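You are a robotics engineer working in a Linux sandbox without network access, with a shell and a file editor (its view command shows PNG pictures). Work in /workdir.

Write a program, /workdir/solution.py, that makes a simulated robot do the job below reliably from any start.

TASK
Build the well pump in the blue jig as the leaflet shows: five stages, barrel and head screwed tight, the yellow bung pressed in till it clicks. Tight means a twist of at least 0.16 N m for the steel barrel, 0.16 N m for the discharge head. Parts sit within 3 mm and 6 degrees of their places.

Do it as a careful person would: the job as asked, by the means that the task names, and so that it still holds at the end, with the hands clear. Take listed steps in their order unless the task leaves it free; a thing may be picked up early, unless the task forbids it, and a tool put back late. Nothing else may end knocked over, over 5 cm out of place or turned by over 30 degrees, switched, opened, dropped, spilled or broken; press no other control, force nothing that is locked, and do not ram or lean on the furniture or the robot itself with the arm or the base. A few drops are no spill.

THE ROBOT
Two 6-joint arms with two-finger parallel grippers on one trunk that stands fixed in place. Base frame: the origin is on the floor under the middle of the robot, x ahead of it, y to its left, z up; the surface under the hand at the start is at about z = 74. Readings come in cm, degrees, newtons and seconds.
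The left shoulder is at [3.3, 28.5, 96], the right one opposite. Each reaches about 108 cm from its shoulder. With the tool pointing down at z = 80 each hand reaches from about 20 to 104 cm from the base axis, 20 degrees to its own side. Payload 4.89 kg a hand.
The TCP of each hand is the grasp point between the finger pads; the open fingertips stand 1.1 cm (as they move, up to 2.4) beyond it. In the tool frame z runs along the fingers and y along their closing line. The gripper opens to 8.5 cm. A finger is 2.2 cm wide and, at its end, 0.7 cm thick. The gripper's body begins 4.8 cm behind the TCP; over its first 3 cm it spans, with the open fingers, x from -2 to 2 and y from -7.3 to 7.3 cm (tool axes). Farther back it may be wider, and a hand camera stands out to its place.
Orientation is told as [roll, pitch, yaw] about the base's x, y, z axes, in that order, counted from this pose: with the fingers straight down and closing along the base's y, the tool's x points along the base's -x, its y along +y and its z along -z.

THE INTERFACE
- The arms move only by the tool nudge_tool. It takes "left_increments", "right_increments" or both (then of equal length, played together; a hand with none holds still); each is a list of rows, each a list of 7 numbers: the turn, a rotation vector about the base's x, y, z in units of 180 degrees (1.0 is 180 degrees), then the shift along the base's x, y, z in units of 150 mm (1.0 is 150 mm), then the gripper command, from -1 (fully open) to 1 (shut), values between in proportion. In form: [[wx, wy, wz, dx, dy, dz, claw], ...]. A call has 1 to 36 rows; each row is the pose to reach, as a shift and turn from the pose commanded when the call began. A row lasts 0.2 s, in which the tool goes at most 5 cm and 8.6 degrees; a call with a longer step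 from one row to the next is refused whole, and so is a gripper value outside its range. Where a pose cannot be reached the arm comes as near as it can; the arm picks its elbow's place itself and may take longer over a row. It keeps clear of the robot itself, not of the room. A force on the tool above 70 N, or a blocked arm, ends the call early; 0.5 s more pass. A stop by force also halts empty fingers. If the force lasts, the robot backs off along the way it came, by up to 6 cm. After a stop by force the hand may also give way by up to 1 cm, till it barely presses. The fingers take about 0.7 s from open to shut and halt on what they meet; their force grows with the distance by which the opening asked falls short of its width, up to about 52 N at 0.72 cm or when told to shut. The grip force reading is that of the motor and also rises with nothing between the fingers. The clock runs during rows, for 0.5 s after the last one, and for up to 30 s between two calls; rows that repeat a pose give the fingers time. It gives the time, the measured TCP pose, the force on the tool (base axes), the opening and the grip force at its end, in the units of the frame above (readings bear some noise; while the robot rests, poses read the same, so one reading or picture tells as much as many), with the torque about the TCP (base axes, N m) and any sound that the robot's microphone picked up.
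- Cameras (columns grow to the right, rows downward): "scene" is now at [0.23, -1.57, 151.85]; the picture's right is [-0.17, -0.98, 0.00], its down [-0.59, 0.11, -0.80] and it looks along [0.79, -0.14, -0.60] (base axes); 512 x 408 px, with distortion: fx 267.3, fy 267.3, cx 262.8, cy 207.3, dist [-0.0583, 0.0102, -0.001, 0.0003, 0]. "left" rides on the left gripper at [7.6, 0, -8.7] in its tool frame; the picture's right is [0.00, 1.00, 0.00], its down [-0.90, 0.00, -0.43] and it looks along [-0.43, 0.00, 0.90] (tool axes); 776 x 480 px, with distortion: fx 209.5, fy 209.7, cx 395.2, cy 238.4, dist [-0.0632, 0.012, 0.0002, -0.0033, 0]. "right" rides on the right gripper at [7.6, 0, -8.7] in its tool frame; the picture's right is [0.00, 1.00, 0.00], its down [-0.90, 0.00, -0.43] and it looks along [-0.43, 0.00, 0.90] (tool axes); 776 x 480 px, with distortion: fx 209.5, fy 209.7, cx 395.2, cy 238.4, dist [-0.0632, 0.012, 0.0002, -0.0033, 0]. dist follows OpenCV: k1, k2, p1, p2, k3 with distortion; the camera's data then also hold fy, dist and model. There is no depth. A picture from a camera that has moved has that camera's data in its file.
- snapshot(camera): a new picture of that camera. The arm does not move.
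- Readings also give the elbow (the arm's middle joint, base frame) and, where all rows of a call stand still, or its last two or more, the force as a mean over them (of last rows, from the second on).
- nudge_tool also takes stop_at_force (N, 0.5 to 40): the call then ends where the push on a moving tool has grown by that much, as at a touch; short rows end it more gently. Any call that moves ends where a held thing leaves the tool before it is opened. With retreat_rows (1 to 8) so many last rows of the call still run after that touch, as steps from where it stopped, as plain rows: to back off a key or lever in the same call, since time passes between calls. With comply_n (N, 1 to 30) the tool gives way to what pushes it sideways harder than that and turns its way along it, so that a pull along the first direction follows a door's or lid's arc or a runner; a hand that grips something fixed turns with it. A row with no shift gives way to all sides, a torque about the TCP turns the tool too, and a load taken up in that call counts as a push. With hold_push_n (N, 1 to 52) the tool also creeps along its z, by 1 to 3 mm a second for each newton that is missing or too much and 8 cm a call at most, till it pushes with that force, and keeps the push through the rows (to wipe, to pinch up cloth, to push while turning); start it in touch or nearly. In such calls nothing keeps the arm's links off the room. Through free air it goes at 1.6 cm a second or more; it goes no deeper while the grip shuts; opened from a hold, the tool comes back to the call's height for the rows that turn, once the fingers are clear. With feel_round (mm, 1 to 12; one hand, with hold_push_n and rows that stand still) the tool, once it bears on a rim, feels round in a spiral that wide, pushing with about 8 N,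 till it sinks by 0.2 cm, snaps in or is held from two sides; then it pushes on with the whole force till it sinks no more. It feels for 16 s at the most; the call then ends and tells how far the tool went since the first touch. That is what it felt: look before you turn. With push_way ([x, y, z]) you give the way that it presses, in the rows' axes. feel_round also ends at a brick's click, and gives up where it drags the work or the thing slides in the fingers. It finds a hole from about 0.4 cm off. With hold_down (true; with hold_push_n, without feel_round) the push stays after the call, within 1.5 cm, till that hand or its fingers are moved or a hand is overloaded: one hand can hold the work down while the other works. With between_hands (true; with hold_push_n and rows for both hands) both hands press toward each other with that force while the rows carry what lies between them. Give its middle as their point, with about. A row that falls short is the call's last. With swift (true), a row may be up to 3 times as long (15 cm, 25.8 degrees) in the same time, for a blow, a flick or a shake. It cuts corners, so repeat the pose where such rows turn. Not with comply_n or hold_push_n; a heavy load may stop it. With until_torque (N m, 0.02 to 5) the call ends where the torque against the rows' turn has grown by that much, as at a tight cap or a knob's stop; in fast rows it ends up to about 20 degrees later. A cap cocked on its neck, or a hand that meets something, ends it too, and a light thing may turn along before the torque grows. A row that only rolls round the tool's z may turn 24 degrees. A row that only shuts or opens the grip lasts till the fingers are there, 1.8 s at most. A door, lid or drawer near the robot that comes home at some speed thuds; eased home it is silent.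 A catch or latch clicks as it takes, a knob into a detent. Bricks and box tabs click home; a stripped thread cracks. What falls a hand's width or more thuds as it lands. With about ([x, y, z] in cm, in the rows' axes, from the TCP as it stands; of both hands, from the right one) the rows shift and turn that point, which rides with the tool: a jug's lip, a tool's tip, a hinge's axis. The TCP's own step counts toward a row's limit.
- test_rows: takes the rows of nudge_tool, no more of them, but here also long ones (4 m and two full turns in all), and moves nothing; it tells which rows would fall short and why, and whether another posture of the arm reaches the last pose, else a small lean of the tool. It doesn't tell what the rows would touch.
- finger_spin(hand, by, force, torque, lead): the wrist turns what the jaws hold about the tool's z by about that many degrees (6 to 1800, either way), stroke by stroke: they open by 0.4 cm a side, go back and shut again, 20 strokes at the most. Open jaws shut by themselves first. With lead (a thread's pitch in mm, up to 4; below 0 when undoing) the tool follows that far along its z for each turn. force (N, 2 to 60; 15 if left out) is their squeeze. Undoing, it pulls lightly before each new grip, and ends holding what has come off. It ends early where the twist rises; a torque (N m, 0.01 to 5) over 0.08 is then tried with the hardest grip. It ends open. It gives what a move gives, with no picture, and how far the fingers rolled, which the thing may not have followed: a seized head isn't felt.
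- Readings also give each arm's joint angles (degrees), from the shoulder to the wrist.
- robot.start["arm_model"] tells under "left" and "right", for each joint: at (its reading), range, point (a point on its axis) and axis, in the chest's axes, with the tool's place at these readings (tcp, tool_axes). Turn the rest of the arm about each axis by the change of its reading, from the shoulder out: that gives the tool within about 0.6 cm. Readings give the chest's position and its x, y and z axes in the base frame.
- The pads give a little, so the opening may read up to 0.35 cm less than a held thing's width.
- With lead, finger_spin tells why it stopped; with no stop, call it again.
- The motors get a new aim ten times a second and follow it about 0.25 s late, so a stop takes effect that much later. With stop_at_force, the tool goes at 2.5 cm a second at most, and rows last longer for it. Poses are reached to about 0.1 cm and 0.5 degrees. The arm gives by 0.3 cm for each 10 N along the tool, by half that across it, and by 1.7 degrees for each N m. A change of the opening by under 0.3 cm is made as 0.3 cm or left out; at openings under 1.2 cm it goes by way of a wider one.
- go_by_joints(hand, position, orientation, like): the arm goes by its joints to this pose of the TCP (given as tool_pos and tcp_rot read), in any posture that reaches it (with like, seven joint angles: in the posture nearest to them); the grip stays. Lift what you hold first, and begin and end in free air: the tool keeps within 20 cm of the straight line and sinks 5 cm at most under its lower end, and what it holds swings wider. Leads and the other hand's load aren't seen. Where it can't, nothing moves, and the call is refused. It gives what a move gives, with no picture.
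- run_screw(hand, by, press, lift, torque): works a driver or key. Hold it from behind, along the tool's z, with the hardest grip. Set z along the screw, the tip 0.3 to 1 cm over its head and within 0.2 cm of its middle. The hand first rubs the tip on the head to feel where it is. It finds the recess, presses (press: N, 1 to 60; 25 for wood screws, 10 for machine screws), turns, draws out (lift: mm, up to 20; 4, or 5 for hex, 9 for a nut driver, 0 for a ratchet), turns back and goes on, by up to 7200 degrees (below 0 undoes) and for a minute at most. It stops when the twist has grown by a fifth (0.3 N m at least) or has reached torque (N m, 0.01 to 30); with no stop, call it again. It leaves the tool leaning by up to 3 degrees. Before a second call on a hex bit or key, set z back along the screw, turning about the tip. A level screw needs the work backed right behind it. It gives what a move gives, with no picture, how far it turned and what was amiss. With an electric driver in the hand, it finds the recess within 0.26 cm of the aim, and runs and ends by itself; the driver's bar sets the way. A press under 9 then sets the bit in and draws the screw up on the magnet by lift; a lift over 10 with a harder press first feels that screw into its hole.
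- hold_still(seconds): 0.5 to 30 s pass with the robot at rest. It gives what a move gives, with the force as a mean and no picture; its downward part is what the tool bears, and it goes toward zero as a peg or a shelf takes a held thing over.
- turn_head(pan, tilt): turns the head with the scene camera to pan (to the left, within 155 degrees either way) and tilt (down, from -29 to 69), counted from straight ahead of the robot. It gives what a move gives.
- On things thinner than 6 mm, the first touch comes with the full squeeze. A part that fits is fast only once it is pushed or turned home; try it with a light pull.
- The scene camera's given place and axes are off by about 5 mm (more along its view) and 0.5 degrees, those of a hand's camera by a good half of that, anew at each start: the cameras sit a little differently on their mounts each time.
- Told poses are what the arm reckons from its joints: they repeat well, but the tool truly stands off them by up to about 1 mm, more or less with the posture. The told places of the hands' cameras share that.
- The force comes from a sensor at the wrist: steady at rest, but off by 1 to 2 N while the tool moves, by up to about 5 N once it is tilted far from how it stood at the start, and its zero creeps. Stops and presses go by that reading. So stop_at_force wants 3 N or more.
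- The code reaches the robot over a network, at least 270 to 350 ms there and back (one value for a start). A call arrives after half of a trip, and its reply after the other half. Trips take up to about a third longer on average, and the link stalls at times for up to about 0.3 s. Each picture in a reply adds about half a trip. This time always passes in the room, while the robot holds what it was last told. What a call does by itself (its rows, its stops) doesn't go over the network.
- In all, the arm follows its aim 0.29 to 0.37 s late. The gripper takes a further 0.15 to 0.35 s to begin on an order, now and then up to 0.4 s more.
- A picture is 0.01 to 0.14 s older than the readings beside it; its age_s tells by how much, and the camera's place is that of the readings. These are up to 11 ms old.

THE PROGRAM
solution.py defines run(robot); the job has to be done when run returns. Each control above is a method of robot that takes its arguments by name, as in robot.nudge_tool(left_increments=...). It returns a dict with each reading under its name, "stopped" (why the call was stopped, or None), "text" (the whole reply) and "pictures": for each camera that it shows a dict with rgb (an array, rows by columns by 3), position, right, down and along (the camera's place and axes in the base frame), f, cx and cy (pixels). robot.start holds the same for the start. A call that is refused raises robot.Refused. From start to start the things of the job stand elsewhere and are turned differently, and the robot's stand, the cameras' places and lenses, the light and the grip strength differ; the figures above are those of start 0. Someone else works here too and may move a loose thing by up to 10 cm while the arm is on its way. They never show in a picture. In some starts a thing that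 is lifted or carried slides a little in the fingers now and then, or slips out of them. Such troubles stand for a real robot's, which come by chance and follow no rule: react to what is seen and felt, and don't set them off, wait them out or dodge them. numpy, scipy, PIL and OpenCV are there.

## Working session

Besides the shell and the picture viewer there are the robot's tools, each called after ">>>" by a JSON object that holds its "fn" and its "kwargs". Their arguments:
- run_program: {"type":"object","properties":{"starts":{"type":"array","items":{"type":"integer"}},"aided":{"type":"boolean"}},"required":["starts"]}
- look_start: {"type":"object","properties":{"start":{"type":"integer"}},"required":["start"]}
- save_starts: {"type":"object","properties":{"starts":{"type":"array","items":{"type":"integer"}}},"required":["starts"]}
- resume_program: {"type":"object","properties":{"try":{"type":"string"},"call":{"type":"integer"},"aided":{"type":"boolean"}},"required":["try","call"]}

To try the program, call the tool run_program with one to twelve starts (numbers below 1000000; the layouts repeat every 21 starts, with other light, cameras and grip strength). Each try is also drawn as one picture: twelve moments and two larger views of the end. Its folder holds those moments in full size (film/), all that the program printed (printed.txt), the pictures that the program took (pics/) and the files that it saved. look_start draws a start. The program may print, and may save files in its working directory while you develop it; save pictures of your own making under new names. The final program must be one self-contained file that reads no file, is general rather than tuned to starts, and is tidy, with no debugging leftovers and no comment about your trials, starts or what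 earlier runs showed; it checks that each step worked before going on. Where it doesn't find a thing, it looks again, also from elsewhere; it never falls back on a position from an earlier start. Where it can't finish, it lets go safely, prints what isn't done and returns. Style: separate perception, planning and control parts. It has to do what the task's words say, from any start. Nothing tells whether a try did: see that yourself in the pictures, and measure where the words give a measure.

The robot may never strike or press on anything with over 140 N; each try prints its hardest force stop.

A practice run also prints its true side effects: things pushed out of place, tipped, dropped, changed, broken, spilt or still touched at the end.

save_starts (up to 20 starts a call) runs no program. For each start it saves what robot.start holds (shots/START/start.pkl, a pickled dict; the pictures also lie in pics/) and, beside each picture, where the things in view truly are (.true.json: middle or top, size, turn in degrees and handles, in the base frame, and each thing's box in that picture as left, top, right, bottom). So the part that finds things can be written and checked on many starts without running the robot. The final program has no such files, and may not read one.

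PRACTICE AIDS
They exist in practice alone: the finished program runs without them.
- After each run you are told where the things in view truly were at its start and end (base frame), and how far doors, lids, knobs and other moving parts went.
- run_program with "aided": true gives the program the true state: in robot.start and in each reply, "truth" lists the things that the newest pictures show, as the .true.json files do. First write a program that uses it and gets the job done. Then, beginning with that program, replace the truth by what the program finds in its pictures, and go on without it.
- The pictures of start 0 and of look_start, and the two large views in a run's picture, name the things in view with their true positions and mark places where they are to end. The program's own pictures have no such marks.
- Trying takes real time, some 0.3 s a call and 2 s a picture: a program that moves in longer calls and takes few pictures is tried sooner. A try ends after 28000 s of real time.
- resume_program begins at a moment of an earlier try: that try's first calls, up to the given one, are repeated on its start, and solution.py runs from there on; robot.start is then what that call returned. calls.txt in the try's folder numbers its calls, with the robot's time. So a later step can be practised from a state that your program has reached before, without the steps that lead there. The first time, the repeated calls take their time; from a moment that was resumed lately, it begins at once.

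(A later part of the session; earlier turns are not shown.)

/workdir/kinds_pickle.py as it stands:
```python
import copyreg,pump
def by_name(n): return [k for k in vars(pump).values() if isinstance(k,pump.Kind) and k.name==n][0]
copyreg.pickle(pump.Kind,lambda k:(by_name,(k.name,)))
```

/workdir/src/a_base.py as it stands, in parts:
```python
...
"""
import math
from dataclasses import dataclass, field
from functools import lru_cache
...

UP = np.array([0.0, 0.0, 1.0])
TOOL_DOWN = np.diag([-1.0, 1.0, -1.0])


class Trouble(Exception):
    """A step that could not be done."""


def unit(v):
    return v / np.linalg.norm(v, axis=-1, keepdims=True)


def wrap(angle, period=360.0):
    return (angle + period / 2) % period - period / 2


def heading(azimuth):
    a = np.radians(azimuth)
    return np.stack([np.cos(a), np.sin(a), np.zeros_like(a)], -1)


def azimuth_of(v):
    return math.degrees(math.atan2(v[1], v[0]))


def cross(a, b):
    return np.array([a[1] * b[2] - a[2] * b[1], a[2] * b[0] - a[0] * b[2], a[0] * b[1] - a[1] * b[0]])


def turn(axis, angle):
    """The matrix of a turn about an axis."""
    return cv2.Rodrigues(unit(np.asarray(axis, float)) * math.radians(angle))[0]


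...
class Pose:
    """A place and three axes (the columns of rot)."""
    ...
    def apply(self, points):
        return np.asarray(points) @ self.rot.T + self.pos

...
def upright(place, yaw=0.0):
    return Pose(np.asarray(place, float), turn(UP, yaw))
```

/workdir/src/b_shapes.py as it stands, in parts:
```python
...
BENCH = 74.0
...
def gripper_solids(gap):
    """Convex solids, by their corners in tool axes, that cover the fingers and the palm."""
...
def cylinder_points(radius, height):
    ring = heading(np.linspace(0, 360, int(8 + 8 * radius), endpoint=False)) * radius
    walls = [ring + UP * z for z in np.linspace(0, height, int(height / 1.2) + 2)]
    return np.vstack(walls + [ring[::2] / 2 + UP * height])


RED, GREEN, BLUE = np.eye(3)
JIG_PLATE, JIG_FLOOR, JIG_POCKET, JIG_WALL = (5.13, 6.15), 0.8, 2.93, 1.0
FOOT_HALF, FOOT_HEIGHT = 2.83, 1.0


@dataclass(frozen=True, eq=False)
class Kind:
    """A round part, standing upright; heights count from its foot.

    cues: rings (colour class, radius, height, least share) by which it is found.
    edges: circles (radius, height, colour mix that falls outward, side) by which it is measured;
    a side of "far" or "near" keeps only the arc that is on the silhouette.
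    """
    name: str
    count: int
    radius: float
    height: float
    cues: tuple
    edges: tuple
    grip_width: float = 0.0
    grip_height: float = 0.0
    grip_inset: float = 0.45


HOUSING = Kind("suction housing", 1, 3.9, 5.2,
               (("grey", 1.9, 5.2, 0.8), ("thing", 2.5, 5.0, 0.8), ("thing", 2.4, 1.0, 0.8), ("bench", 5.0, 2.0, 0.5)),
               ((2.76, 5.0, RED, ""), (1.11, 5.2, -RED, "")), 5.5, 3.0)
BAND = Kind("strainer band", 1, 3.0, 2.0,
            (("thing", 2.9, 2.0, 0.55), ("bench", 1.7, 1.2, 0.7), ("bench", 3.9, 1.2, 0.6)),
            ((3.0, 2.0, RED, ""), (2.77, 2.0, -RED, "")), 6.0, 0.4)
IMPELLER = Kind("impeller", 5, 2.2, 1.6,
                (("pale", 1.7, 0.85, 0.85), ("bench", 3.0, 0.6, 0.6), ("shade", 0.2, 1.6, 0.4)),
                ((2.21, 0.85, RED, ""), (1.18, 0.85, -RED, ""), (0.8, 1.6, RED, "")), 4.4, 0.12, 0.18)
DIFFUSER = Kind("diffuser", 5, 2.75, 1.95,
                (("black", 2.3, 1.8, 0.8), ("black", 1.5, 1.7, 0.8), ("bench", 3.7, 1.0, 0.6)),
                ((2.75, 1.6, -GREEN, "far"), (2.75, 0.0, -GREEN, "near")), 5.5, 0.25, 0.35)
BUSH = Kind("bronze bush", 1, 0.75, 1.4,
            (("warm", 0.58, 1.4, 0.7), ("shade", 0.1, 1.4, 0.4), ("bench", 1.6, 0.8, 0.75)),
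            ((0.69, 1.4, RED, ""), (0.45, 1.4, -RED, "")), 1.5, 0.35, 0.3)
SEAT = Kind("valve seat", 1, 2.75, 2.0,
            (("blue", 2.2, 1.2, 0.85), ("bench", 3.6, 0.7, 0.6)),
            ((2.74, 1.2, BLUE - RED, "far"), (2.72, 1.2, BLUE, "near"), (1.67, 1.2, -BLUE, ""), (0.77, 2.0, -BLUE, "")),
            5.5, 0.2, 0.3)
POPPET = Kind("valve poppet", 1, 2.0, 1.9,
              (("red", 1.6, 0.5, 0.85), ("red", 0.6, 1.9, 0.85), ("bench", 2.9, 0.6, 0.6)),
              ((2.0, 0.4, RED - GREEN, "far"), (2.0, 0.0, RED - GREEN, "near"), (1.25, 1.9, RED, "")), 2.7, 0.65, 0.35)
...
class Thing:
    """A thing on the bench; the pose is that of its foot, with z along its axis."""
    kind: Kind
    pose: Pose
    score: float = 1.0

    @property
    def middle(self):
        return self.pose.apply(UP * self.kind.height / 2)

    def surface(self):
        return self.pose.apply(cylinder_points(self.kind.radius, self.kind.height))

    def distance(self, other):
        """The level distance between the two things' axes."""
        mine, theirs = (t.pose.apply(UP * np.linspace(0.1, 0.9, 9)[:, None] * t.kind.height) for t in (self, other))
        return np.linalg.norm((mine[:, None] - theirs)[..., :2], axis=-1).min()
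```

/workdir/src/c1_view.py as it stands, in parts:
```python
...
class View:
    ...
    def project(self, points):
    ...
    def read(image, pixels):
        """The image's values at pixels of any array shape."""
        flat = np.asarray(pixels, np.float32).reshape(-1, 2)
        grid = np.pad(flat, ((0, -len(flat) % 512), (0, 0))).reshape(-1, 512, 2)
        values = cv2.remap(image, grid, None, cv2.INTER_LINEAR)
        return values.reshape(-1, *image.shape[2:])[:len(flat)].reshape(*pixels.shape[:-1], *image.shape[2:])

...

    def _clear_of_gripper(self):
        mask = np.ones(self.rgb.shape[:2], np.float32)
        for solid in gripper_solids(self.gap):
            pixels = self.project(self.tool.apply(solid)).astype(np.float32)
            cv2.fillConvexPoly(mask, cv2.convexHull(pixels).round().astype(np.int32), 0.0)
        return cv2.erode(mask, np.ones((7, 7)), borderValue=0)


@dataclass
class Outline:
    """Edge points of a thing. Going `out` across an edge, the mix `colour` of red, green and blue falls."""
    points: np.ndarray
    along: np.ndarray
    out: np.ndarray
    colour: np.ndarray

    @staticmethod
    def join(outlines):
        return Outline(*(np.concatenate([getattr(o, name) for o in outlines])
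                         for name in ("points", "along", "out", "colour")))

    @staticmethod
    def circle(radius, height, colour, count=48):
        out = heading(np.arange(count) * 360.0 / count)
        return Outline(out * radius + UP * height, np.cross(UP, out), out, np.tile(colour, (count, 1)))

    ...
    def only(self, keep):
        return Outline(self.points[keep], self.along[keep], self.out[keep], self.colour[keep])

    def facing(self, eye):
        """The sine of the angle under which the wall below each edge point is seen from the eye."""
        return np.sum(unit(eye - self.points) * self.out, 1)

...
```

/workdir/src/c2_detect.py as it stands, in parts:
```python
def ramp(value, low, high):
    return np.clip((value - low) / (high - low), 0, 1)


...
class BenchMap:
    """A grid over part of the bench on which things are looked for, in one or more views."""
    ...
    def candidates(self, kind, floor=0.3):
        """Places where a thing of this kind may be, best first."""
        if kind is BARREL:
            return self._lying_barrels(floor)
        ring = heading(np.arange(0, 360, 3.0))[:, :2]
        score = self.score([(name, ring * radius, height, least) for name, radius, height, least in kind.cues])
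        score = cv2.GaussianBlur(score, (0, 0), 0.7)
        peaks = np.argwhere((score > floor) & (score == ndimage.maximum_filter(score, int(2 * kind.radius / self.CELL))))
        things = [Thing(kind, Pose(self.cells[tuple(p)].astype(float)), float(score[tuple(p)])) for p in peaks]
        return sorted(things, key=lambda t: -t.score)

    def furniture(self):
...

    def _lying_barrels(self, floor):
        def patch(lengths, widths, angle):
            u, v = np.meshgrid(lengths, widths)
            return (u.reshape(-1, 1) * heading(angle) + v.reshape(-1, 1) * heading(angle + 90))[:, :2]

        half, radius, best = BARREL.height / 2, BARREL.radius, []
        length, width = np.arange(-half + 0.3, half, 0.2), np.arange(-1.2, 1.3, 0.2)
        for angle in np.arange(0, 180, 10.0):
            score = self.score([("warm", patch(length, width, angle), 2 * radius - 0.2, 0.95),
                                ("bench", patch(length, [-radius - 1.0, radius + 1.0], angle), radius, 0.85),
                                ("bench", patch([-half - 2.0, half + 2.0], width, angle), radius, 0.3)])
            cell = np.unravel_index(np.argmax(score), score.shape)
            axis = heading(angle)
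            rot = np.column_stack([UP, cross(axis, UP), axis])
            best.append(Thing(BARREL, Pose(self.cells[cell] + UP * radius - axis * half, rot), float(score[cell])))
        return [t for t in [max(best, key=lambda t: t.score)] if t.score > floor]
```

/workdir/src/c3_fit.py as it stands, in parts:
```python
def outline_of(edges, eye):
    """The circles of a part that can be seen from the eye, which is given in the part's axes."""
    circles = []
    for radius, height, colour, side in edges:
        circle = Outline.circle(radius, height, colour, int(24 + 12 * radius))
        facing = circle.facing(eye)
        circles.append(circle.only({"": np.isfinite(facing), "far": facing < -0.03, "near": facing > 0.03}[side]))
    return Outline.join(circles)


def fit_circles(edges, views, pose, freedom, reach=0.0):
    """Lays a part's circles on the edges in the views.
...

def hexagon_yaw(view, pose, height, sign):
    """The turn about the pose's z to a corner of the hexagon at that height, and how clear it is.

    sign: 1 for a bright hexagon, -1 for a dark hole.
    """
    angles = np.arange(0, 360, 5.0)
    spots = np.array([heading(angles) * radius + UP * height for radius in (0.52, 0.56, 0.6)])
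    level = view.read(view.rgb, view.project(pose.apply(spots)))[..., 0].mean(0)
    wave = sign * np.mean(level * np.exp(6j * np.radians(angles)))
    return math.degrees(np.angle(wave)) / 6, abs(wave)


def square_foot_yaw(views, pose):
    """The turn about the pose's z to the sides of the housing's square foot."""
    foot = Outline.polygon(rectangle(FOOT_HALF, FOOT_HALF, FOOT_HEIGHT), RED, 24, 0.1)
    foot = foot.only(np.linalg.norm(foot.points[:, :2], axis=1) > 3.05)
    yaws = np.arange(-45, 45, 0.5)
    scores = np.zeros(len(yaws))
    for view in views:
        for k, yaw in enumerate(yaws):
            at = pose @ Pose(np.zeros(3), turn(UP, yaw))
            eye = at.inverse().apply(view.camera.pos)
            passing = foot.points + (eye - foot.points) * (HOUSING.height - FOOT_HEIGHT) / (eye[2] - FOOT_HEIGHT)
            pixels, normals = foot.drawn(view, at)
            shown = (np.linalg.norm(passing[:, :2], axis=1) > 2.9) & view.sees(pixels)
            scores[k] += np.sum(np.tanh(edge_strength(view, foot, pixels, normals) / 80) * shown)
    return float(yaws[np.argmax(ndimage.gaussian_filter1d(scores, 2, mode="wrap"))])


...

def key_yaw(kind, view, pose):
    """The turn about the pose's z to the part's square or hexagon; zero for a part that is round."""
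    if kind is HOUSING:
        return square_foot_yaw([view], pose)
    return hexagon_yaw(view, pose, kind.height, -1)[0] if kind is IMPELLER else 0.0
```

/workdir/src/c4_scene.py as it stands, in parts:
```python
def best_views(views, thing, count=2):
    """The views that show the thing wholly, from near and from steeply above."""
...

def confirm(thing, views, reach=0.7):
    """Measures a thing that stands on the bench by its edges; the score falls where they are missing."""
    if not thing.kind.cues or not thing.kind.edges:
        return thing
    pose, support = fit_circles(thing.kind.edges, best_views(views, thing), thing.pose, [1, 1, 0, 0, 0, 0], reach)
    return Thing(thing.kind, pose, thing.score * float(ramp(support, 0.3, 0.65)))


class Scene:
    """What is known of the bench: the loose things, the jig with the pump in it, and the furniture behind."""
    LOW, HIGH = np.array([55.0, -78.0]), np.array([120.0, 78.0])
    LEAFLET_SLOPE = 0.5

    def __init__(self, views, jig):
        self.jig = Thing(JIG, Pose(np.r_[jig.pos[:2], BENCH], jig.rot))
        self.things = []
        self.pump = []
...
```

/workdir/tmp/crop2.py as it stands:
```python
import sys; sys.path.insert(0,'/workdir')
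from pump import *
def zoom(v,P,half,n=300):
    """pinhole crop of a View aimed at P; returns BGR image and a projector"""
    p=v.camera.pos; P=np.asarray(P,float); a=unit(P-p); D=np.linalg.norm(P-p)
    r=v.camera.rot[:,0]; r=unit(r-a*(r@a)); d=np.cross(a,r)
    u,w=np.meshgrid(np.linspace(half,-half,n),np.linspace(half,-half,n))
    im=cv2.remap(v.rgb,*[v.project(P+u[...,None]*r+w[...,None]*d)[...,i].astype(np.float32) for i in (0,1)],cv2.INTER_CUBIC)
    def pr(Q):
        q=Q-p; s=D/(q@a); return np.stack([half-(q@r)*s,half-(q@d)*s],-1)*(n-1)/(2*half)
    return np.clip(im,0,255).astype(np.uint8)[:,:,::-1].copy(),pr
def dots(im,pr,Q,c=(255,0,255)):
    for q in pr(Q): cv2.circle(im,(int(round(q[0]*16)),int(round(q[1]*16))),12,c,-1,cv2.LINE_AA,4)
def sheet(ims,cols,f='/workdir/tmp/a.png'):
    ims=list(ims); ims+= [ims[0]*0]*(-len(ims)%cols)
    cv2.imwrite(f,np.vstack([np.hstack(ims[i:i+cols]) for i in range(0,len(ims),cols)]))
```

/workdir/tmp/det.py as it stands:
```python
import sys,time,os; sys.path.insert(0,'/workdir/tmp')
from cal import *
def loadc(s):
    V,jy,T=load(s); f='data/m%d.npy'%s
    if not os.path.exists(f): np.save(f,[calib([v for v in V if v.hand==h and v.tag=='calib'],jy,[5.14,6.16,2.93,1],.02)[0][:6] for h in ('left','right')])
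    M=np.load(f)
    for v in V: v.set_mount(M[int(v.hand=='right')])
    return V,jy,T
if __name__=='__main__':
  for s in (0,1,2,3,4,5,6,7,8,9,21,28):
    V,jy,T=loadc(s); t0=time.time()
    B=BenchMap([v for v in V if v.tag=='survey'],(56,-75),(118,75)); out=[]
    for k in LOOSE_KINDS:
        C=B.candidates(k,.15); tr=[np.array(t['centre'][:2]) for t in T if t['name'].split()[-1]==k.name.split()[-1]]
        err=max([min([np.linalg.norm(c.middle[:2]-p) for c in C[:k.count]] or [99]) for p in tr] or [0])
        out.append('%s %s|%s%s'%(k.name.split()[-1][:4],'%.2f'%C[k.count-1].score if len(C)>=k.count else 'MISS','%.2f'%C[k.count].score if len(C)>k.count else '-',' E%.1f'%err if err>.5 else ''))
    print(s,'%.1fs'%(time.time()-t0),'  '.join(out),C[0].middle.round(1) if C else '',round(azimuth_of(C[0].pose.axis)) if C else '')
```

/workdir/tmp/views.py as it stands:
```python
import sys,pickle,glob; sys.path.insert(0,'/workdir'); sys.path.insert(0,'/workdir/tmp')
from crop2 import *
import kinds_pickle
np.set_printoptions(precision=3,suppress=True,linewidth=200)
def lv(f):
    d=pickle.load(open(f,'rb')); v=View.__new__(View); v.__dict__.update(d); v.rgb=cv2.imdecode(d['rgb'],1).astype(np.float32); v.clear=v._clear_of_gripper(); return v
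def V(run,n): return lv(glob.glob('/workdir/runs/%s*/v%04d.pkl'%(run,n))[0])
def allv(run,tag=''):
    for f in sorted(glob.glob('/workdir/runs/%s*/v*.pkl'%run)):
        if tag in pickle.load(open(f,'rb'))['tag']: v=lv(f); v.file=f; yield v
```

```bash
cd /workdir && cp -r src tmp/src_v1 && python3 - <<'P'
import re
s=open('src/b_shapes.py').read()
i=s.index('@dataclass(frozen=True, eq=False)\nclass Kind')
s=s[:i]+'''@dataclass(frozen=True, eq=False)
class Kind:
    """A round part, standing upright; heights count from its foot.

    cues: rings (colour class, radius, height, least share) by which it is found.
    edges: circles (radius, height, colour mix that falls outward, side) by which it is measured;
    a side of "far" or "near" keeps only the arc that is on the silhouette.
    The pads' lowest corners take it at grip_height, grip_inset behind its axis.
    flats: the angle between the faces that the pads lie on, or zero where they take a round wall.
    """
    name: str
    count: int
    radius: float
    height: float
    cues: tuple
    edges: tuple
    grip_width: float = 0.0
    grip_height: float = 0.0
    grip_inset: float = 0.45
    flats: float = 0.0


HOUSING = Kind("suction housing", 1, 3.9, 5.2,
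               (("grey", 1.9, 5.2, 0.8), ("thing", 2.5, 5.0, 0.8), ("thing", 2.4, 1.0, 0.8), ("bench", 5.0, 2.0, 0.5)),
               ((2.76, 5.0, RED, ""), (1.11, 5.2, -RED, "")), 5.5, 2.2, 0.6)
BAND = Kind("strainer band", 1, 3.0, 2.0,
            (("thing", 2.9, 2.0, 0.55), ("bench", 1.7, 1.2, 0.7), ("bench", 3.9, 1.2, 0.6)),
            ((3.0, 2.0, RED, ""), (2.77, 2.0, -RED, "")), 6.0, 0.25, 0.5)
IMPELLER = Kind("impeller", 5, 2.2, 1.6,
                (("pale", 1.7, 0.85, 0.85), ("bench", 3.0, 0.6, 0.6), ("shade", 0.2, 1.6, 0.4)),
                ((2.21, 0.85, RED, ""), (1.18, 0.85, -RED, ""), (0.8, 1.6, RED, "")), 4.4, 0.12, 0.22)
DIFFUSER = Kind("diffuser", 5, 2.75, 1.95,
                (("black", 2.3, 1.8, 0.8), ("black", 1.5, 1.7, 0.8), ("bench", 3.7, 1.0, 0.6)),
                ((2.75, 1.7, RED - GREEN, "far"), (2.75, 0.0, RED - GREEN, "near"), (0.9, 1.25, 2 * GREEN - RED, "")),
                5.5, 0.2, 0.4)
BUSH = Kind("bronze bush", 1, 0.75, 1.4,
            (("warm", 0.58, 1.4, 0.7), ("shade", 0.1, 1.4, 0.4), ("bench", 1.6, 0.8, 0.75)),
            ((0.69, 1.4, RED, ""), (0.45, 1.4, -RED, "")), 1.5, 0.3, 0.35)
SEAT = Kind("valve seat", 1, 2.75, 2.0,
            (("blue", 2.2, 1.2, 0.85), ("bench", 3.6, 0.7, 0.6)),
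            ((2.74, 1.2, BLUE - RED, "far"), (2.72, 1.2, BLUE, "near"), (1.67, 1.2, -BLUE, ""), (0.77, 2.0, -BLUE, "")),
            5.5, 0.15, 0.35)
POPPET = Kind("valve poppet", 1, 2.0, 1.9,
              (("red", 1.6, 0.5, 0.85), ("red", 0.6, 1.9, 0.85), ("bench", 2.9, 0.6, 0.6)),
              ((2.0, 0.4, RED - GREEN, "far"), (2.0, 0.0, RED - GREEN, "near"), (1.25, 1.9, RED, "")), 2.7, 0.65, 0.4)
SPRING = Kind("valve spring", 1, 1.65, 1.7,
              (("thing", 1.57, 0.9, 0.45), ("bench", 0.6, 0.9, 0.7), ("bench", 2.6, 0.9, 0.7)),
              ((1.65, 1.65, RED, "far"), (1.65, 0.1, RED, "near"), (1.48, 1.65, -RED, "near"), (1.48, 0.1, -RED, "far")),
              3.3, 0.15, 0.35)
HEAD = Kind("discharge head", 1, 3.0, 4.3,
            (("warm", 1.8, 4.3, 0.8), ("brass", 2.7, 2.2, 0.5), ("shade", 0.8, 4.3, 0.7), ("bench", 4.2, 2.0, 0.5)),
            ((1.38, 4.3, -RED, ""), (3.0, 2.15, RED - GREEN, "far")), 4.5, 2.75, 0.55, 45.0)
BUNG = Kind("yellow bung", 1, 1.85, 2.0,
            (("brass", 1.4, 0.8, 0.85), ("brass", 0.4, 2.0, 0.85), ("bench", 2.7, 0.8, 0.6)),
            ((1.84, 0.76, RED - BLUE, "far"), (1.84, 0.76, RED, "near"), (0.97, 2.0, RED, "")), 2.0, 0.9, 0.35)
STAND = Kind("shaft stand", 1, 3.3, 3.0,
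             (("pale", 1.7, 3.0, 0.7), ("pale", 2.2, 3.0, 0.7), ("bench", 4.3, 2.0, 0.5)), ())
SHAFT = Kind("pump shaft", 1, 1.0, 14.0, (), ((0.32, 14.0, RED, ""),), 1.0, 7.5, 0.6)
JIG = Kind("jig", 1, 8.0, 1.8,
           (("blue", 4.7, 0.8, 0.85), ("blue", 2.0, 0.8, 0.85), ("bench", 8.6, 0.5, 0.45)), ())
BARREL = Kind("steel barrel", 1, 3.0, 13.0, (), ((3.0, 13.0, RED, ""), (2.8, 13.0, -RED, "")), 6.0, 9.3, 0.55)
LOOSE_KINDS = (SEAT, POPPET, BUNG, DIFFUSER, IMPELLER, HEAD, HOUSING, STAND, BARREL, BAND, SPRING, BUSH)
SHAFT_IN_STAND = 0.4


@dataclass(eq=False)
class Thing:
    """A thing on the bench; the pose is that of its foot, with z along its axis."""
    kind: Kind
    pose: Pose
    score: float = 1.0

    @property
    def middle(self):
        return self.pose.apply(UP * self.kind.height / 2)

    @property
    def lying(self):
        return abs(self.pose.axis[2]) < 0.5

    def surface(self):
        return self.pose.apply(cylinder_points(self.kind.radius, self.kind.height))

    def distance(self, other):
        """The level distance between the two things' axes."""
        mine, theirs = (t.pose.apply(UP * np.linspace(0.1, 0.9, 9)[:, None] * t.kind.height) for t in (self, other))
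        return np.linalg.norm((mine[:, None] - theirs)[..., :2], axis=-1).min()


@dataclass(frozen=True)
class Step:
    """A picture of the leaflet.

    seat: the height of the part's foot over the pocket's floor when it is home.
    guide: the part of the pump by which it is aimed. push: the hardest push that it may need.
    key: the angle after which its square or hexagon fits again.
    """
    kind: Kind
    seat: float
    guide: Kind
    push: float = 8.0
    key: float = 0.0


STAGE = 1.7
STEPS = (Step(HOUSING, 0.0, JIG, 12.0, 90.0), Step(BAND, 1.6, HOUSING), Step(SHAFT, 1.2, HOUSING),
         *(step for k in range(5) for step in (Step(IMPELLER, 5.2 + STAGE * k, SHAFT, 34.0, 60.0),
                                               Step(DIFFUSER, 5.0 + STAGE * k, IMPELLER, 12.0))),
         Step(BUSH, 13.6, SHAFT, 25.0), Step(SEAT, 13.5, SHAFT, 25.0), Step(POPPET, 14.7, SEAT, 20.0),
         Step(SPRING, 15.2, POPPET), Step(BARREL, 3.7, SEAT), Step(HEAD, 14.7, BARREL), Step(BUNG, 18.5, HEAD, 40.0))
'''
s=s.replace('''JIG_PLATE, JIG_FLOOR, JIG_POCKET, JIG_WALL = (5.13, 6.15), 0.8, 2.93, 1.0
FOOT_HALF, FOOT_HEIGHT = 2.83, 1.0''','''JIG_PLATE, JIG_FLOOR, JIG_POCKET, JIG_WALL = (5.13, 6.15), 0.8, 2.93, 1.0
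POCKET_FLOOR, POCKET_DEPTH = BENCH + 1.0, 1.0
FOOT_HALF, FOOT_HEIGHT = 2.83, 1.0
HEAD_HALF = 2.25''')
open('src/b_shapes.py','w').write(s)

s=open('src/a_base.py').read()
s=s.replace('''    """A step that could not be done."""
''','''    """A step that could not be done."""


class Dropped(Trouble):
    """A part has left the fingers."""
''')
s=s.replace('''    @property
    def axis(self):
        return self.rot[:, 2]
''','''    def spun(self, angle):
        """The pose turned about its own z."""
        return Pose(self.pos, self.rot @ turn(UP, angle))

    @property
    def axis(self):
        return self.rot[:, 2]

    @property
    def yaw(self):
        return azimuth_of(self.rot[:, 0])

    @property
    def tilt(self):
        return math.degrees(math.acos(np.clip(self.axis[2], -1, 1)))
''')
s=s.replace('''UP = np.array([0.0, 0.0, 1.0])
''','''UP = np.array([0.0, 0.0, 1.0])
LEVEL = np.array([1.0, 1.0, 0.0])
''')
s+='''

def on_side(middle, azimuth, length):
    """The pose of a round thing that lies with its top toward the azimuth; its x points down."""
    axis = heading(azimuth)
    return Pose(middle - axis * length / 2, np.column_stack([-UP, cross(axis, -UP), axis]))
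'''
s=s.replace("import math\n","import copy\nimport math\nfrom collections import Counter\n")
open('src/a_base.py','w').write(s)

s=open('src/c1_view.py').read()
i=s.index('    def _clear_of_gripper'); j=s.index('@dataclass\nclass Outline')
s=s[:i]+'''    def _clear_of_gripper(self):
        return self._clear_of([self.tool.apply(solid) for solid in gripper_solids(self.gap)])

    def _clear_of(self, solids):
        mask = np.ones(self.rgb.shape[:2], np.float32)
        for solid in solids:
            pixels = self.project(solid).astype(np.float32)
            cv2.fillConvexPoly(mask, cv2.convexHull(pixels).round().astype(np.int32), 0.0)
        return cv2.erode(mask, np.ones((5, 5)), borderValue=0)

    def past(self, solids):
        """The view with these convex solids, too, counted as hiding what is behind them."""
        view = copy.copy(self)
        view.clear = self.clear * self._clear_of(solids)
        return view

    def whole(self):
        """The view with nothing counted as hidden, for things that are nearer than the fingers."""
        view = copy.copy(self)
        view.clear = self._clear_of([])
        return view


'''+s[j:]
open('src/c1_view.py','w').write(s)

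s=open('src/c3_fit.py').read()
s=s.replace('''        facing = circle.facing(eye)
        circles.append(circle.only({"": np.isfinite(facing), "far": facing < -0.03, "near": facing > 0.03}[side]))
''','''        facing = circle.facing(eye)
        if side == "end":
            circle.out = np.tile(UP if height else -UP, (len(facing), 1))
        shown = {"": np.isfinite(facing), "far": facing < -0.03, "near": facing > 0.03, "end": facing > 0.3}
        circles.append(circle.only(shown[side]))
''')
i=s.index('def hexagon_yaw'); j=s.index('def square_foot_yaw')
s=s[:i]+'''def polygon_yaw(views, pose, corners, radii, height):
    """The turn about the pose's z to a corner of a bright polygon whose corners reach through the radii."""
    angles = np.arange(0, 360, 3.0)
    spots = pose.apply(np.array([heading(angles) * radius + UP * height for radius in radii]))
    level = sum(view.read(view.rgb, view.project(spots))[..., 0].mean(0) for view in views)
    return math.degrees(np.angle(np.mean(level * np.exp(1j * corners * np.radians(angles))))) / corners


'''+s[j:]
i=s.index('def key_yaw')
s=s[:i]+'''def keyed(kind, views, pose):
    """The pose, turned so that its x meets a side of the part's square or octagon, or a corner of its hexagon."""
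    if kind is HOUSING:
        return pose.spun(square_foot_yaw(views, pose))
    if kind is IMPELLER:
        return pose.spun(wrap(polygon_yaw(views, pose, 6, (0.52, 0.56, 0.6), kind.height) + 30, 60))
    if kind is HEAD:
        radii = HEAD_HALF * np.array([1.01, 1.035, 1.06])
        return pose.spun(wrap(polygon_yaw(views, pose, 8, radii, kind.height) + 22.5, 45))
    return pose
'''
open('src/c3_fit.py','w').write(s)

s=open('src/c2_detect.py').read()
i=s.index('    def _lying_barrels')
s=s[:i]+'''    def _lying_barrels(self, floor):
        def patch(lengths, widths, angle):
            u, v = np.meshgrid(lengths, widths)
            return (u.reshape(-1, 1) * heading(angle) + v.reshape(-1, 1) * heading(angle + 90))[:, :2]

        half, radius, angles = BARREL.height / 2, BARREL.radius, np.arange(0, 180, 10.0)
        length, width = np.arange(-half + 0.3, half, 0.2), np.arange(-1.2, 1.3, 0.2)
        scores = np.array([self.score([("warm", patch(length, width, angle), 2 * radius - 0.2, 0.95),
                                       ("bench", patch(length, [-radius - 1.0, radius + 1.0], angle), radius, 0.85),
                                       ("bench", patch([-half - 2.0, half + 2.0], width, angle), radius, 0.3)])
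                           for angle in angles])
        return [Thing(BARREL, on_side(self.cells[cell] + UP * radius, angles[np.argmax(scores[:, cell[0], cell[1]])], 2 * half), score)
                for cell, score in self.peaks(scores.max(0), radius, floor)]
'''
s=s.replace('''        score = cv2.GaussianBlur(score, (0, 0), 0.7)
        peaks = np.argwhere((score > floor) & (score == ndimage.maximum_filter(score, int(2 * kind.radius / self.CELL))))
        things = [Thing(kind, Pose(self.cells[tuple(p)].astype(float)), float(score[tuple(p)])) for p in peaks]
        return sorted(things, key=lambda t: -t.score)
''','''        return [Thing(kind, upright(self.cells[cell]), value) for cell, value in self.peaks(score, kind.radius, floor)]

    def peaks(self, score, radius, floor):
        """(cell, score) of the cells that are the best within the radius, best first."""
        score = cv2.GaussianBlur(score, (0, 0), 0.7)
        cells = np.argwhere((score > floor) & (score == ndimage.maximum_filter(score, int(2 * radius / self.CELL))))
        return sorted(((tuple(cell), float(score[tuple(cell)])) for cell in cells), key=lambda peak: -peak[1])
''')
open('src/c2_detect.py','w').write(s)

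s=open('src/c4_scene.py').read()
i=s.index('def confirm'); j=s.index('class Scene')
s=s[:i]+'''def confirm(thing, views, reach=0.7):
    """Measures a thing on the bench by its edges; the score falls where they are missing."""
    kind, views = thing.kind, best_views(views, thing)
    if thing.lying:
        ends, pose = [(kind.radius, height, RED, "end") for height in (0.0, kind.height)], thing.pose
        for search in (reach, 0.0):
            pose, support = fit_circles(ends, views, pose, [0, 1, 1, 8, 0, 0], search)
    elif kind.edges:
        views = [view.whole() for view in views] if kind is SHAFT else views
        pose, support = fit_circles(kind.edges, views, thing.pose, [1, 1, 0, 0, 0, 0], reach)
    else:
        return thing
    return Thing(kind, pose, thing.score * float(ramp(support, 0.3, 0.65)))


'''+s[j:]
open('src/c4_scene.py','w').write(s)
P
./build.sh; cat > tmp/t16.py <<'E'
import sys; sys.path.insert(0,'/workdir/tmp')
from det import loadc
from views import *
ims=[]
for s in range(10):
    Vs,jy,T=loadc(s); Vs=[v for v in Vs if v.tag=='survey']
    B=BenchMap(Vs,Scene.LOW,Scene.HIGH); C=B.candidates(BARREL,.1); D=[confirm(c,Vs) for c in C]
    print(s,[(c.middle[:2].round(1).tolist(),round(c.score,2),round(d.score/c.score,2)) for c,d in zip(C,D)])
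    b=max(D,key=lambda t:t.score); v=best_views(Vs,b)[0]; im,pr=zoom(v,b.middle,9,320)
    for h in (0,13): dots(im,pr,b.pose.apply(Outline.circle(3,h,RED).points))
    ims.append(im)
    h=confirm(B.candidates(HEAD)[0],Vs); p=keyed(HEAD,best_views(Vs,h),h.pose); v=best_views(Vs,h)[0]; im,pr=zoom(v,h.middle,4.2,320); dots(im,pr,p.apply(heading(22.5+np.arange(8)*45.)*HEAD_HALF*1.082+UP*4.3)); ims.append(im)
sheet(ims[::2]+ims[1::2],5)
E
python3 tmp/t16.py
```

```text
0 [([93.1, -27.3], 0.79, 0.0), ([112.3, -39.0], 0.43, 0.0), ([93.7, 20.7], 0.39, 0.0), ([101.5, 3.3], 0.36, 0.0), ([101.8, -1.8], 0.36, 0.0), ([104.2, 16.5], 0.32, 0.0), ([111.7, 50.4], 0.32, 0.0), ([109.3, -54.6], 0.31, 0.0), ([108.7, -48.9], 0.3, 0.0), ([110.5, 45.6], 0.28, 0.0), ([111.4, 27.3], 0.27, 0.0), ([103.3, -22.5], 0.27, 0.0), ([79.0, 53.4], 0.25, 0.0), ([110.8, 38.1], 0.24, 0.02), ([86.2, 20.7], 0.21, 0.0), ([83.8, -16.2], 0.21, 0.0), ([110.2, 33.9], 0.2, 0.0), ([112.0, -24.9], 0.17, 0.14), ([80.2, 24.6], 0.16, 0.0), ([100.3, 23.7], 0.15, 0.0), ([114.1, 16.5], 0.14, 0.0)]
1 [([87.1, -28.8], 0.89, 0.12), ([107.2, 32.4], 0.74, 0.0), ([111.4, -27.0], 0.52, 0.0), ([104.5, -8.7], 0.44, 0.0), ([104.5, 4.2], 0.4, 0.0), ([104.8, 27.0], 0.39, 0.0), ([76.6, 60.0], 0.31, 0.0), ([110.2, -34.2], 0.31, 0.0), ([110.8, -48.6], 0.3, 0.0), ([102.7, 13.2], 0.29, 0.0), ([89.5, 34.8], 0.29, 0.0), ([109.6, 54.3], 0.26, 0.0), ([112.0, 46.2], 0.25, 0.24), ([70.3, 12.9], 0.17, 0.0), ([86.8, 24.3], 0.16, 0.0), ([90.1, 30.0], 0.16, 0.0), ([80.8, 24.9], 0.12, 0.0), ([83.2, 30.6], 0.11, 0.0), ([99.1, 59.7], 0.1, 0.0), ([70.0, 7.5], 0.1, 0.0), ([86.5, -10.8], 0.1, 0.0)]
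2 [([97.9, -6.3], 0.67, 0.0), ([106.0, 21.6], 0.43, 0.0), ([112.6, -34.2], 0.41, 0.0), ([110.2, 54.3], 0.38, 0.0), ([111.4, 37.8], 0.33, 0.0), ([109.0, -46.5], 0.32, 0.0), ([102.7, 10.8], 0.31, 0.0), ([108.4, -16.5], 0.3, 0.0), ([78.1, 57.0], 0.3, 0.0), ([103.0, 4.8], 0.29, 0.0), ([88.9, 18.9], 0.29, 0.0), ([110.5, -52.8], 0.28, 0.0), ([107.2, -24.9], 0.19, 0.0), ([104.5, -11.1], 0.19, 0.0), ([81.1, 14.1], 0.12, 0.0), ([95.5, 22.5], 0.12, 0.0)]
3 [([104.2, 2.4], 0.43, 0.0), ([102.4, -37.2], 0.41, 0.0), ([106.6, 21.6], 0.4, 0.0), ([89.2, 21.6], 0.38, 0.0), ([110.2, 54.0], 0.32, 0.0), ([109.0, -46.5], 0.31, 0.0), ([110.5, -52.8], 0.31, 0.0), ([78.1, 56.4], 0.3, 0.0), ([81.4, 18.0], 0.29, 0.0), ([111.7, 37.5], 0.29, 0.0), ([106.3, -15.9], 0.28, 0.0), ([77.2, 14.4], 0.28, 0.08), ([102.7, -8.7], 0.23, 0.0), ([76.6, 21.3], 0.23, 0.0), ([104.8, -20.1], 0.17, 0.0), ([70.9, 34.5], 0.12, 0.0), ([70.9, 29.7], 0.11, 0.0), ([118.0, -33.6], 0.1, 0.0)]
4 [([72.1, -28.2], 0.96, 0.33), ([112.0, -27.0], 0.57, 0.0), ([112.0, -51.0], 0.36, 0.0), ([101.8, 22.8], 0.35, 0.0), ([109.6, -33.6], 0.33, 0.0), ([94.3, -9.6], 0.33, 0.0), ([109.0, -41.4], 0.33, 0.0), ([77.5, 60.3], 0.32, 0.0), ([100.0, 18.9], 0.32, 0.0), ([109.9, 54.3], 0.31, 0.0), ([101.5, -15.6], 0.3, 0.0), ([97.0, 2.4], 0.26, 0.0), ([111.7, 46.5], 0.25, 0.0), ([96.7, 6.0], 0.24, 0.0), ([114.7, -16.5], 0.17, 0.0), ([114.4, 25.2], 0.16, 0.08), ([109.9, -15.9], 0.16, 0.06), ([76.6, 45.9], 0.14, 0.0), ([84.7, -12.3], 0.13, 0.0)]
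5 [([79.0, -44.1], 0.82, 0.14), ([112.3, -34.5], 0.41, 0.0), ([95.2, 22.2], 0.4, 0.0), ([111.1, 54.6], 0.31, 0.0), ([77.8, 56.4], 0.31, 0.0), ([101.2, 3.0], 0.31, 0.0), ([100.3, 10.8], 0.3, 0.0), ([103.0, 21.9], 0.3, 0.03), ([102.4, -17.1], 0.29, 0.0), ([100.3, 16.8], 0.29, 0.0), ([110.8, -45.0], 0.28, 0.0), ([110.8, 50.1], 0.26, 0.0), ([96.4, 35.4], 0.26, 0.0), ([112.3, -50.4], 0.25, 0.0), ([112.0, 41.7], 0.24, 0.0), ([98.5, -9.6], 0.19, 0.0), ([114.1, 23.7], 0.18, 0.22), ([114.1, -17.7], 0.17, 0.0), ([73.6, 6.6], 0.16, 0.0), ([88.3, 36.3], 0.14, 0.0), ([88.3, 26.1], 0.14, 0.0), ([103.6, -24.6], 0.13, 0.0), ([73.3, 1.2], 0.12, 0.0)]
6 [([73.3, -58.5], 0.91, 0.0), ([106.6, 18.3], 0.45, 0.0), ([103.3, 1.5], 0.41, 0.0), ([112.9, -43.5], 0.41, 0.0), ([111.4, 45.6], 0.36, 0.0), ([108.7, -55.2], 0.35, 0.0), ([105.4, -20.7], 0.24, 0.0), ([109.0, 33.9], 0.24, 0.06), ([105.1, -27.0], 0.22, 0.0), ([113.8, -22.2], 0.2, 0.0), ([105.1, 24.0], 0.19, 0.0), ([77.8, 23.4], 0.17, 0.0), ([89.8, 3.9], 0.16, 0.0), ([112.9, 26.1], 0.13, 0.0)]
7 [([97.3, -34.2], 0.74, 0.14), ([104.5, 3.9], 0.41, 0.0), ([103.9, -2.1], 0.41, 0.0), ([109.9, 54.3], 0.4, 0.0), ([112.3, -33.9], 0.39, 0.0), ([111.1, 37.8], 0.37, 0.0), ([109.0, -51.6], 0.36, 0.0), ([106.6, -19.5], 0.34, 0.0), ([103.9, 18.6], 0.34, 0.0), ([108.4, -46.8], 0.34, 0.0), ([108.7, -41.1], 0.33, 0.0), ([77.2, 56.4], 0.32, 0.0), ([105.1, 25.5], 0.29, 0.0), ([106.9, -28.8], 0.21, 0.0), ([74.8, 33.9], 0.19, 0.0), ([82.9, 29.7], 0.16, 0.0), ([75.1, 28.8], 0.15, 0.0), ([81.7, -14.1], 0.15, 0.0), ([82.9, 35.1], 0.14, 0.0), ([92.5, 24.3], 0.14, 0.0), ([79.3, 22.5], 0.11, 0.0), ([63.7, -19.8], 0.1, 0.0)]
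8 [([78.4, -18.6], 0.78, 0.29), ([103.6, -0.9], 0.43, 0.0), ([105.4, -20.4], 0.35, 0.0), ([77.2, 60.3], 0.31, 0.0), ([75.4, 19.5], 0.3, 0.0), ([105.7, 16.5], 0.28, 0.0), ([110.5, 54.6], 0.26, 0.0), ([111.4, -37.8], 0.25, 0.0), ([111.1, -43.8], 0.25, 0.0), ([112.3, 46.5], 0.23, 0.0), ([103.6, -25.5], 0.23, 0.0), ([70.9, 16.2], 0.2, 0.0), ([104.8, 24.0], 0.19, 0.0), ([110.5, -27.0], 0.17, 0.0), ([65.5, 18.9], 0.16, 0.0), ([69.4, 23.4], 0.1, 0.0)]
9 [([99.4, -34.8], 0.48, 0.21), ([96.7, 13.5], 0.42, 0.0), ([103.9, 23.4], 0.38, 0.0), ([104.5, 4.5], 0.38, 0.0), ([112.6, -34.2], 0.37, 0.0), ([109.9, -13.2], 0.32, 0.0), ([95.5, 23.7], 0.31, 0.0), ([77.8, 57.0], 0.3, 0.0), ([110.8, -44.7], 0.27, 0.0), ([111.4, 49.2], 0.26, 0.0), ([109.6, -27.3], 0.14, 0.0)]
```

View /workdir/tmp/a.png

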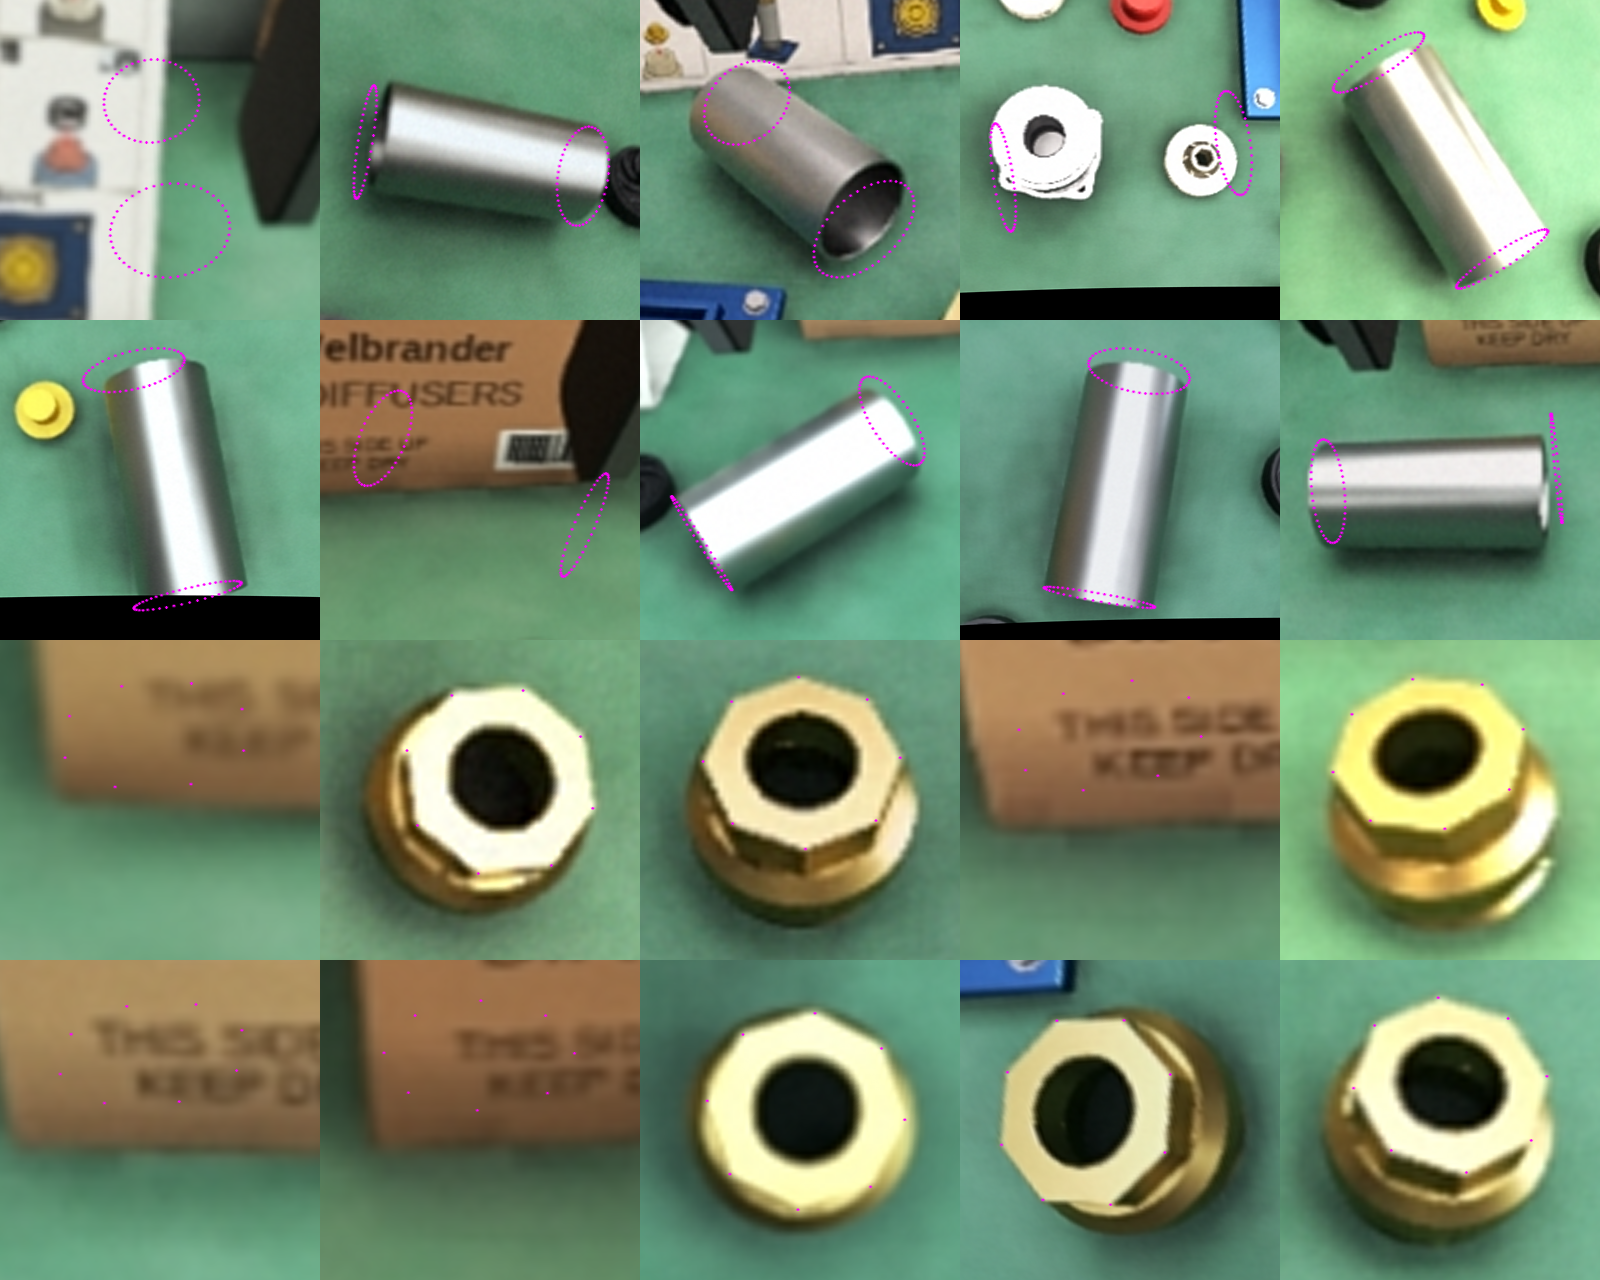

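```bash
cd /workdir && cat > tmp/t17.py <<'E'
import sys; sys.path.insert(0,'/workdir/tmp')
from det import loadc
from views import *
ims=[]
for s in (0,1,2,4,5,6,7,8,9):
    Vs,jy,T=loadc(s); Vs=[v for v in Vs if v.tag=='survey']
    B=BenchMap(Vs,Scene.LOW,Scene.HIGH); c=B.candidates(BARREL,.1)[0]; vs=best_views(Vs,c,3); out=[]
    for L in np.arange(11.8,12.9,.1):
        pose=on_side(c.middle,azimuth_of(c.pose.axis),L); ends=[(3,h,RED,'end') for h in (0,L)]
        for r in (.7,0,0): pose,sup=fit_circles(ends,vs,pose,[0,1,1,8,0,0],r)
        out.append((round(sup,2),L,pose))
    print(s,[o[0] for o in out]); sup,L,pose=max(out,key=lambda o:o[0])
    im,pr=zoom(vs[0],c.middle,9,320)
    for h in (0,L): dots(im,pr,pose.apply(Outline.circle(3,h,RED).points))
    ims.append(im)
sheet(ims,5)
E
python3 tmp/t17.py
```

```text
0 [0.39, 0.44, 0.47, 0.55, 0.55, 0.53, 0.47, 0.47, 0.38, 0.36, 0.32]
1 [0.48, 0.53, 0.57, 0.65, 0.7, 0.67, 0.63, 0.62, 0.57, 0.48, 0.4]
2 [0.48, 0.46, 0.5, 0.49, 0.57, 0.56, 0.56, 0.54, 0.52, 0.52, 0.51]
4 [0.45, 0.43, 0.49, 0.57, 0.7, 0.69, 0.69, 0.61, 0.38, 0.35, 0.34]
5 [0.27, 0.31, 0.37, 0.47, 0.55, 0.44, 0.45, 0.37, 0.32, 0.27, 0.27]
6 [0.4, 0.41, 0.59, 0.67, 0.66, 0.58, 0.55, 0.49, 0.38, 0.36, 0.43]
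7 [0.49, 0.59, 0.62, 0.69, 0.69, 0.69, 0.63, 0.59, 0.56, 0.47, 0.44]
8 [0.4, 0.42, 0.53, 0.59, 0.6, 0.53, 0.42, 0.37, 0.35, 0.35, 0.32]
9 [0.35, 0.43, 0.44, 0.44, 0.48, 0.47, 0.47, 0.44, 0.46, 0.39, 0.35]
```

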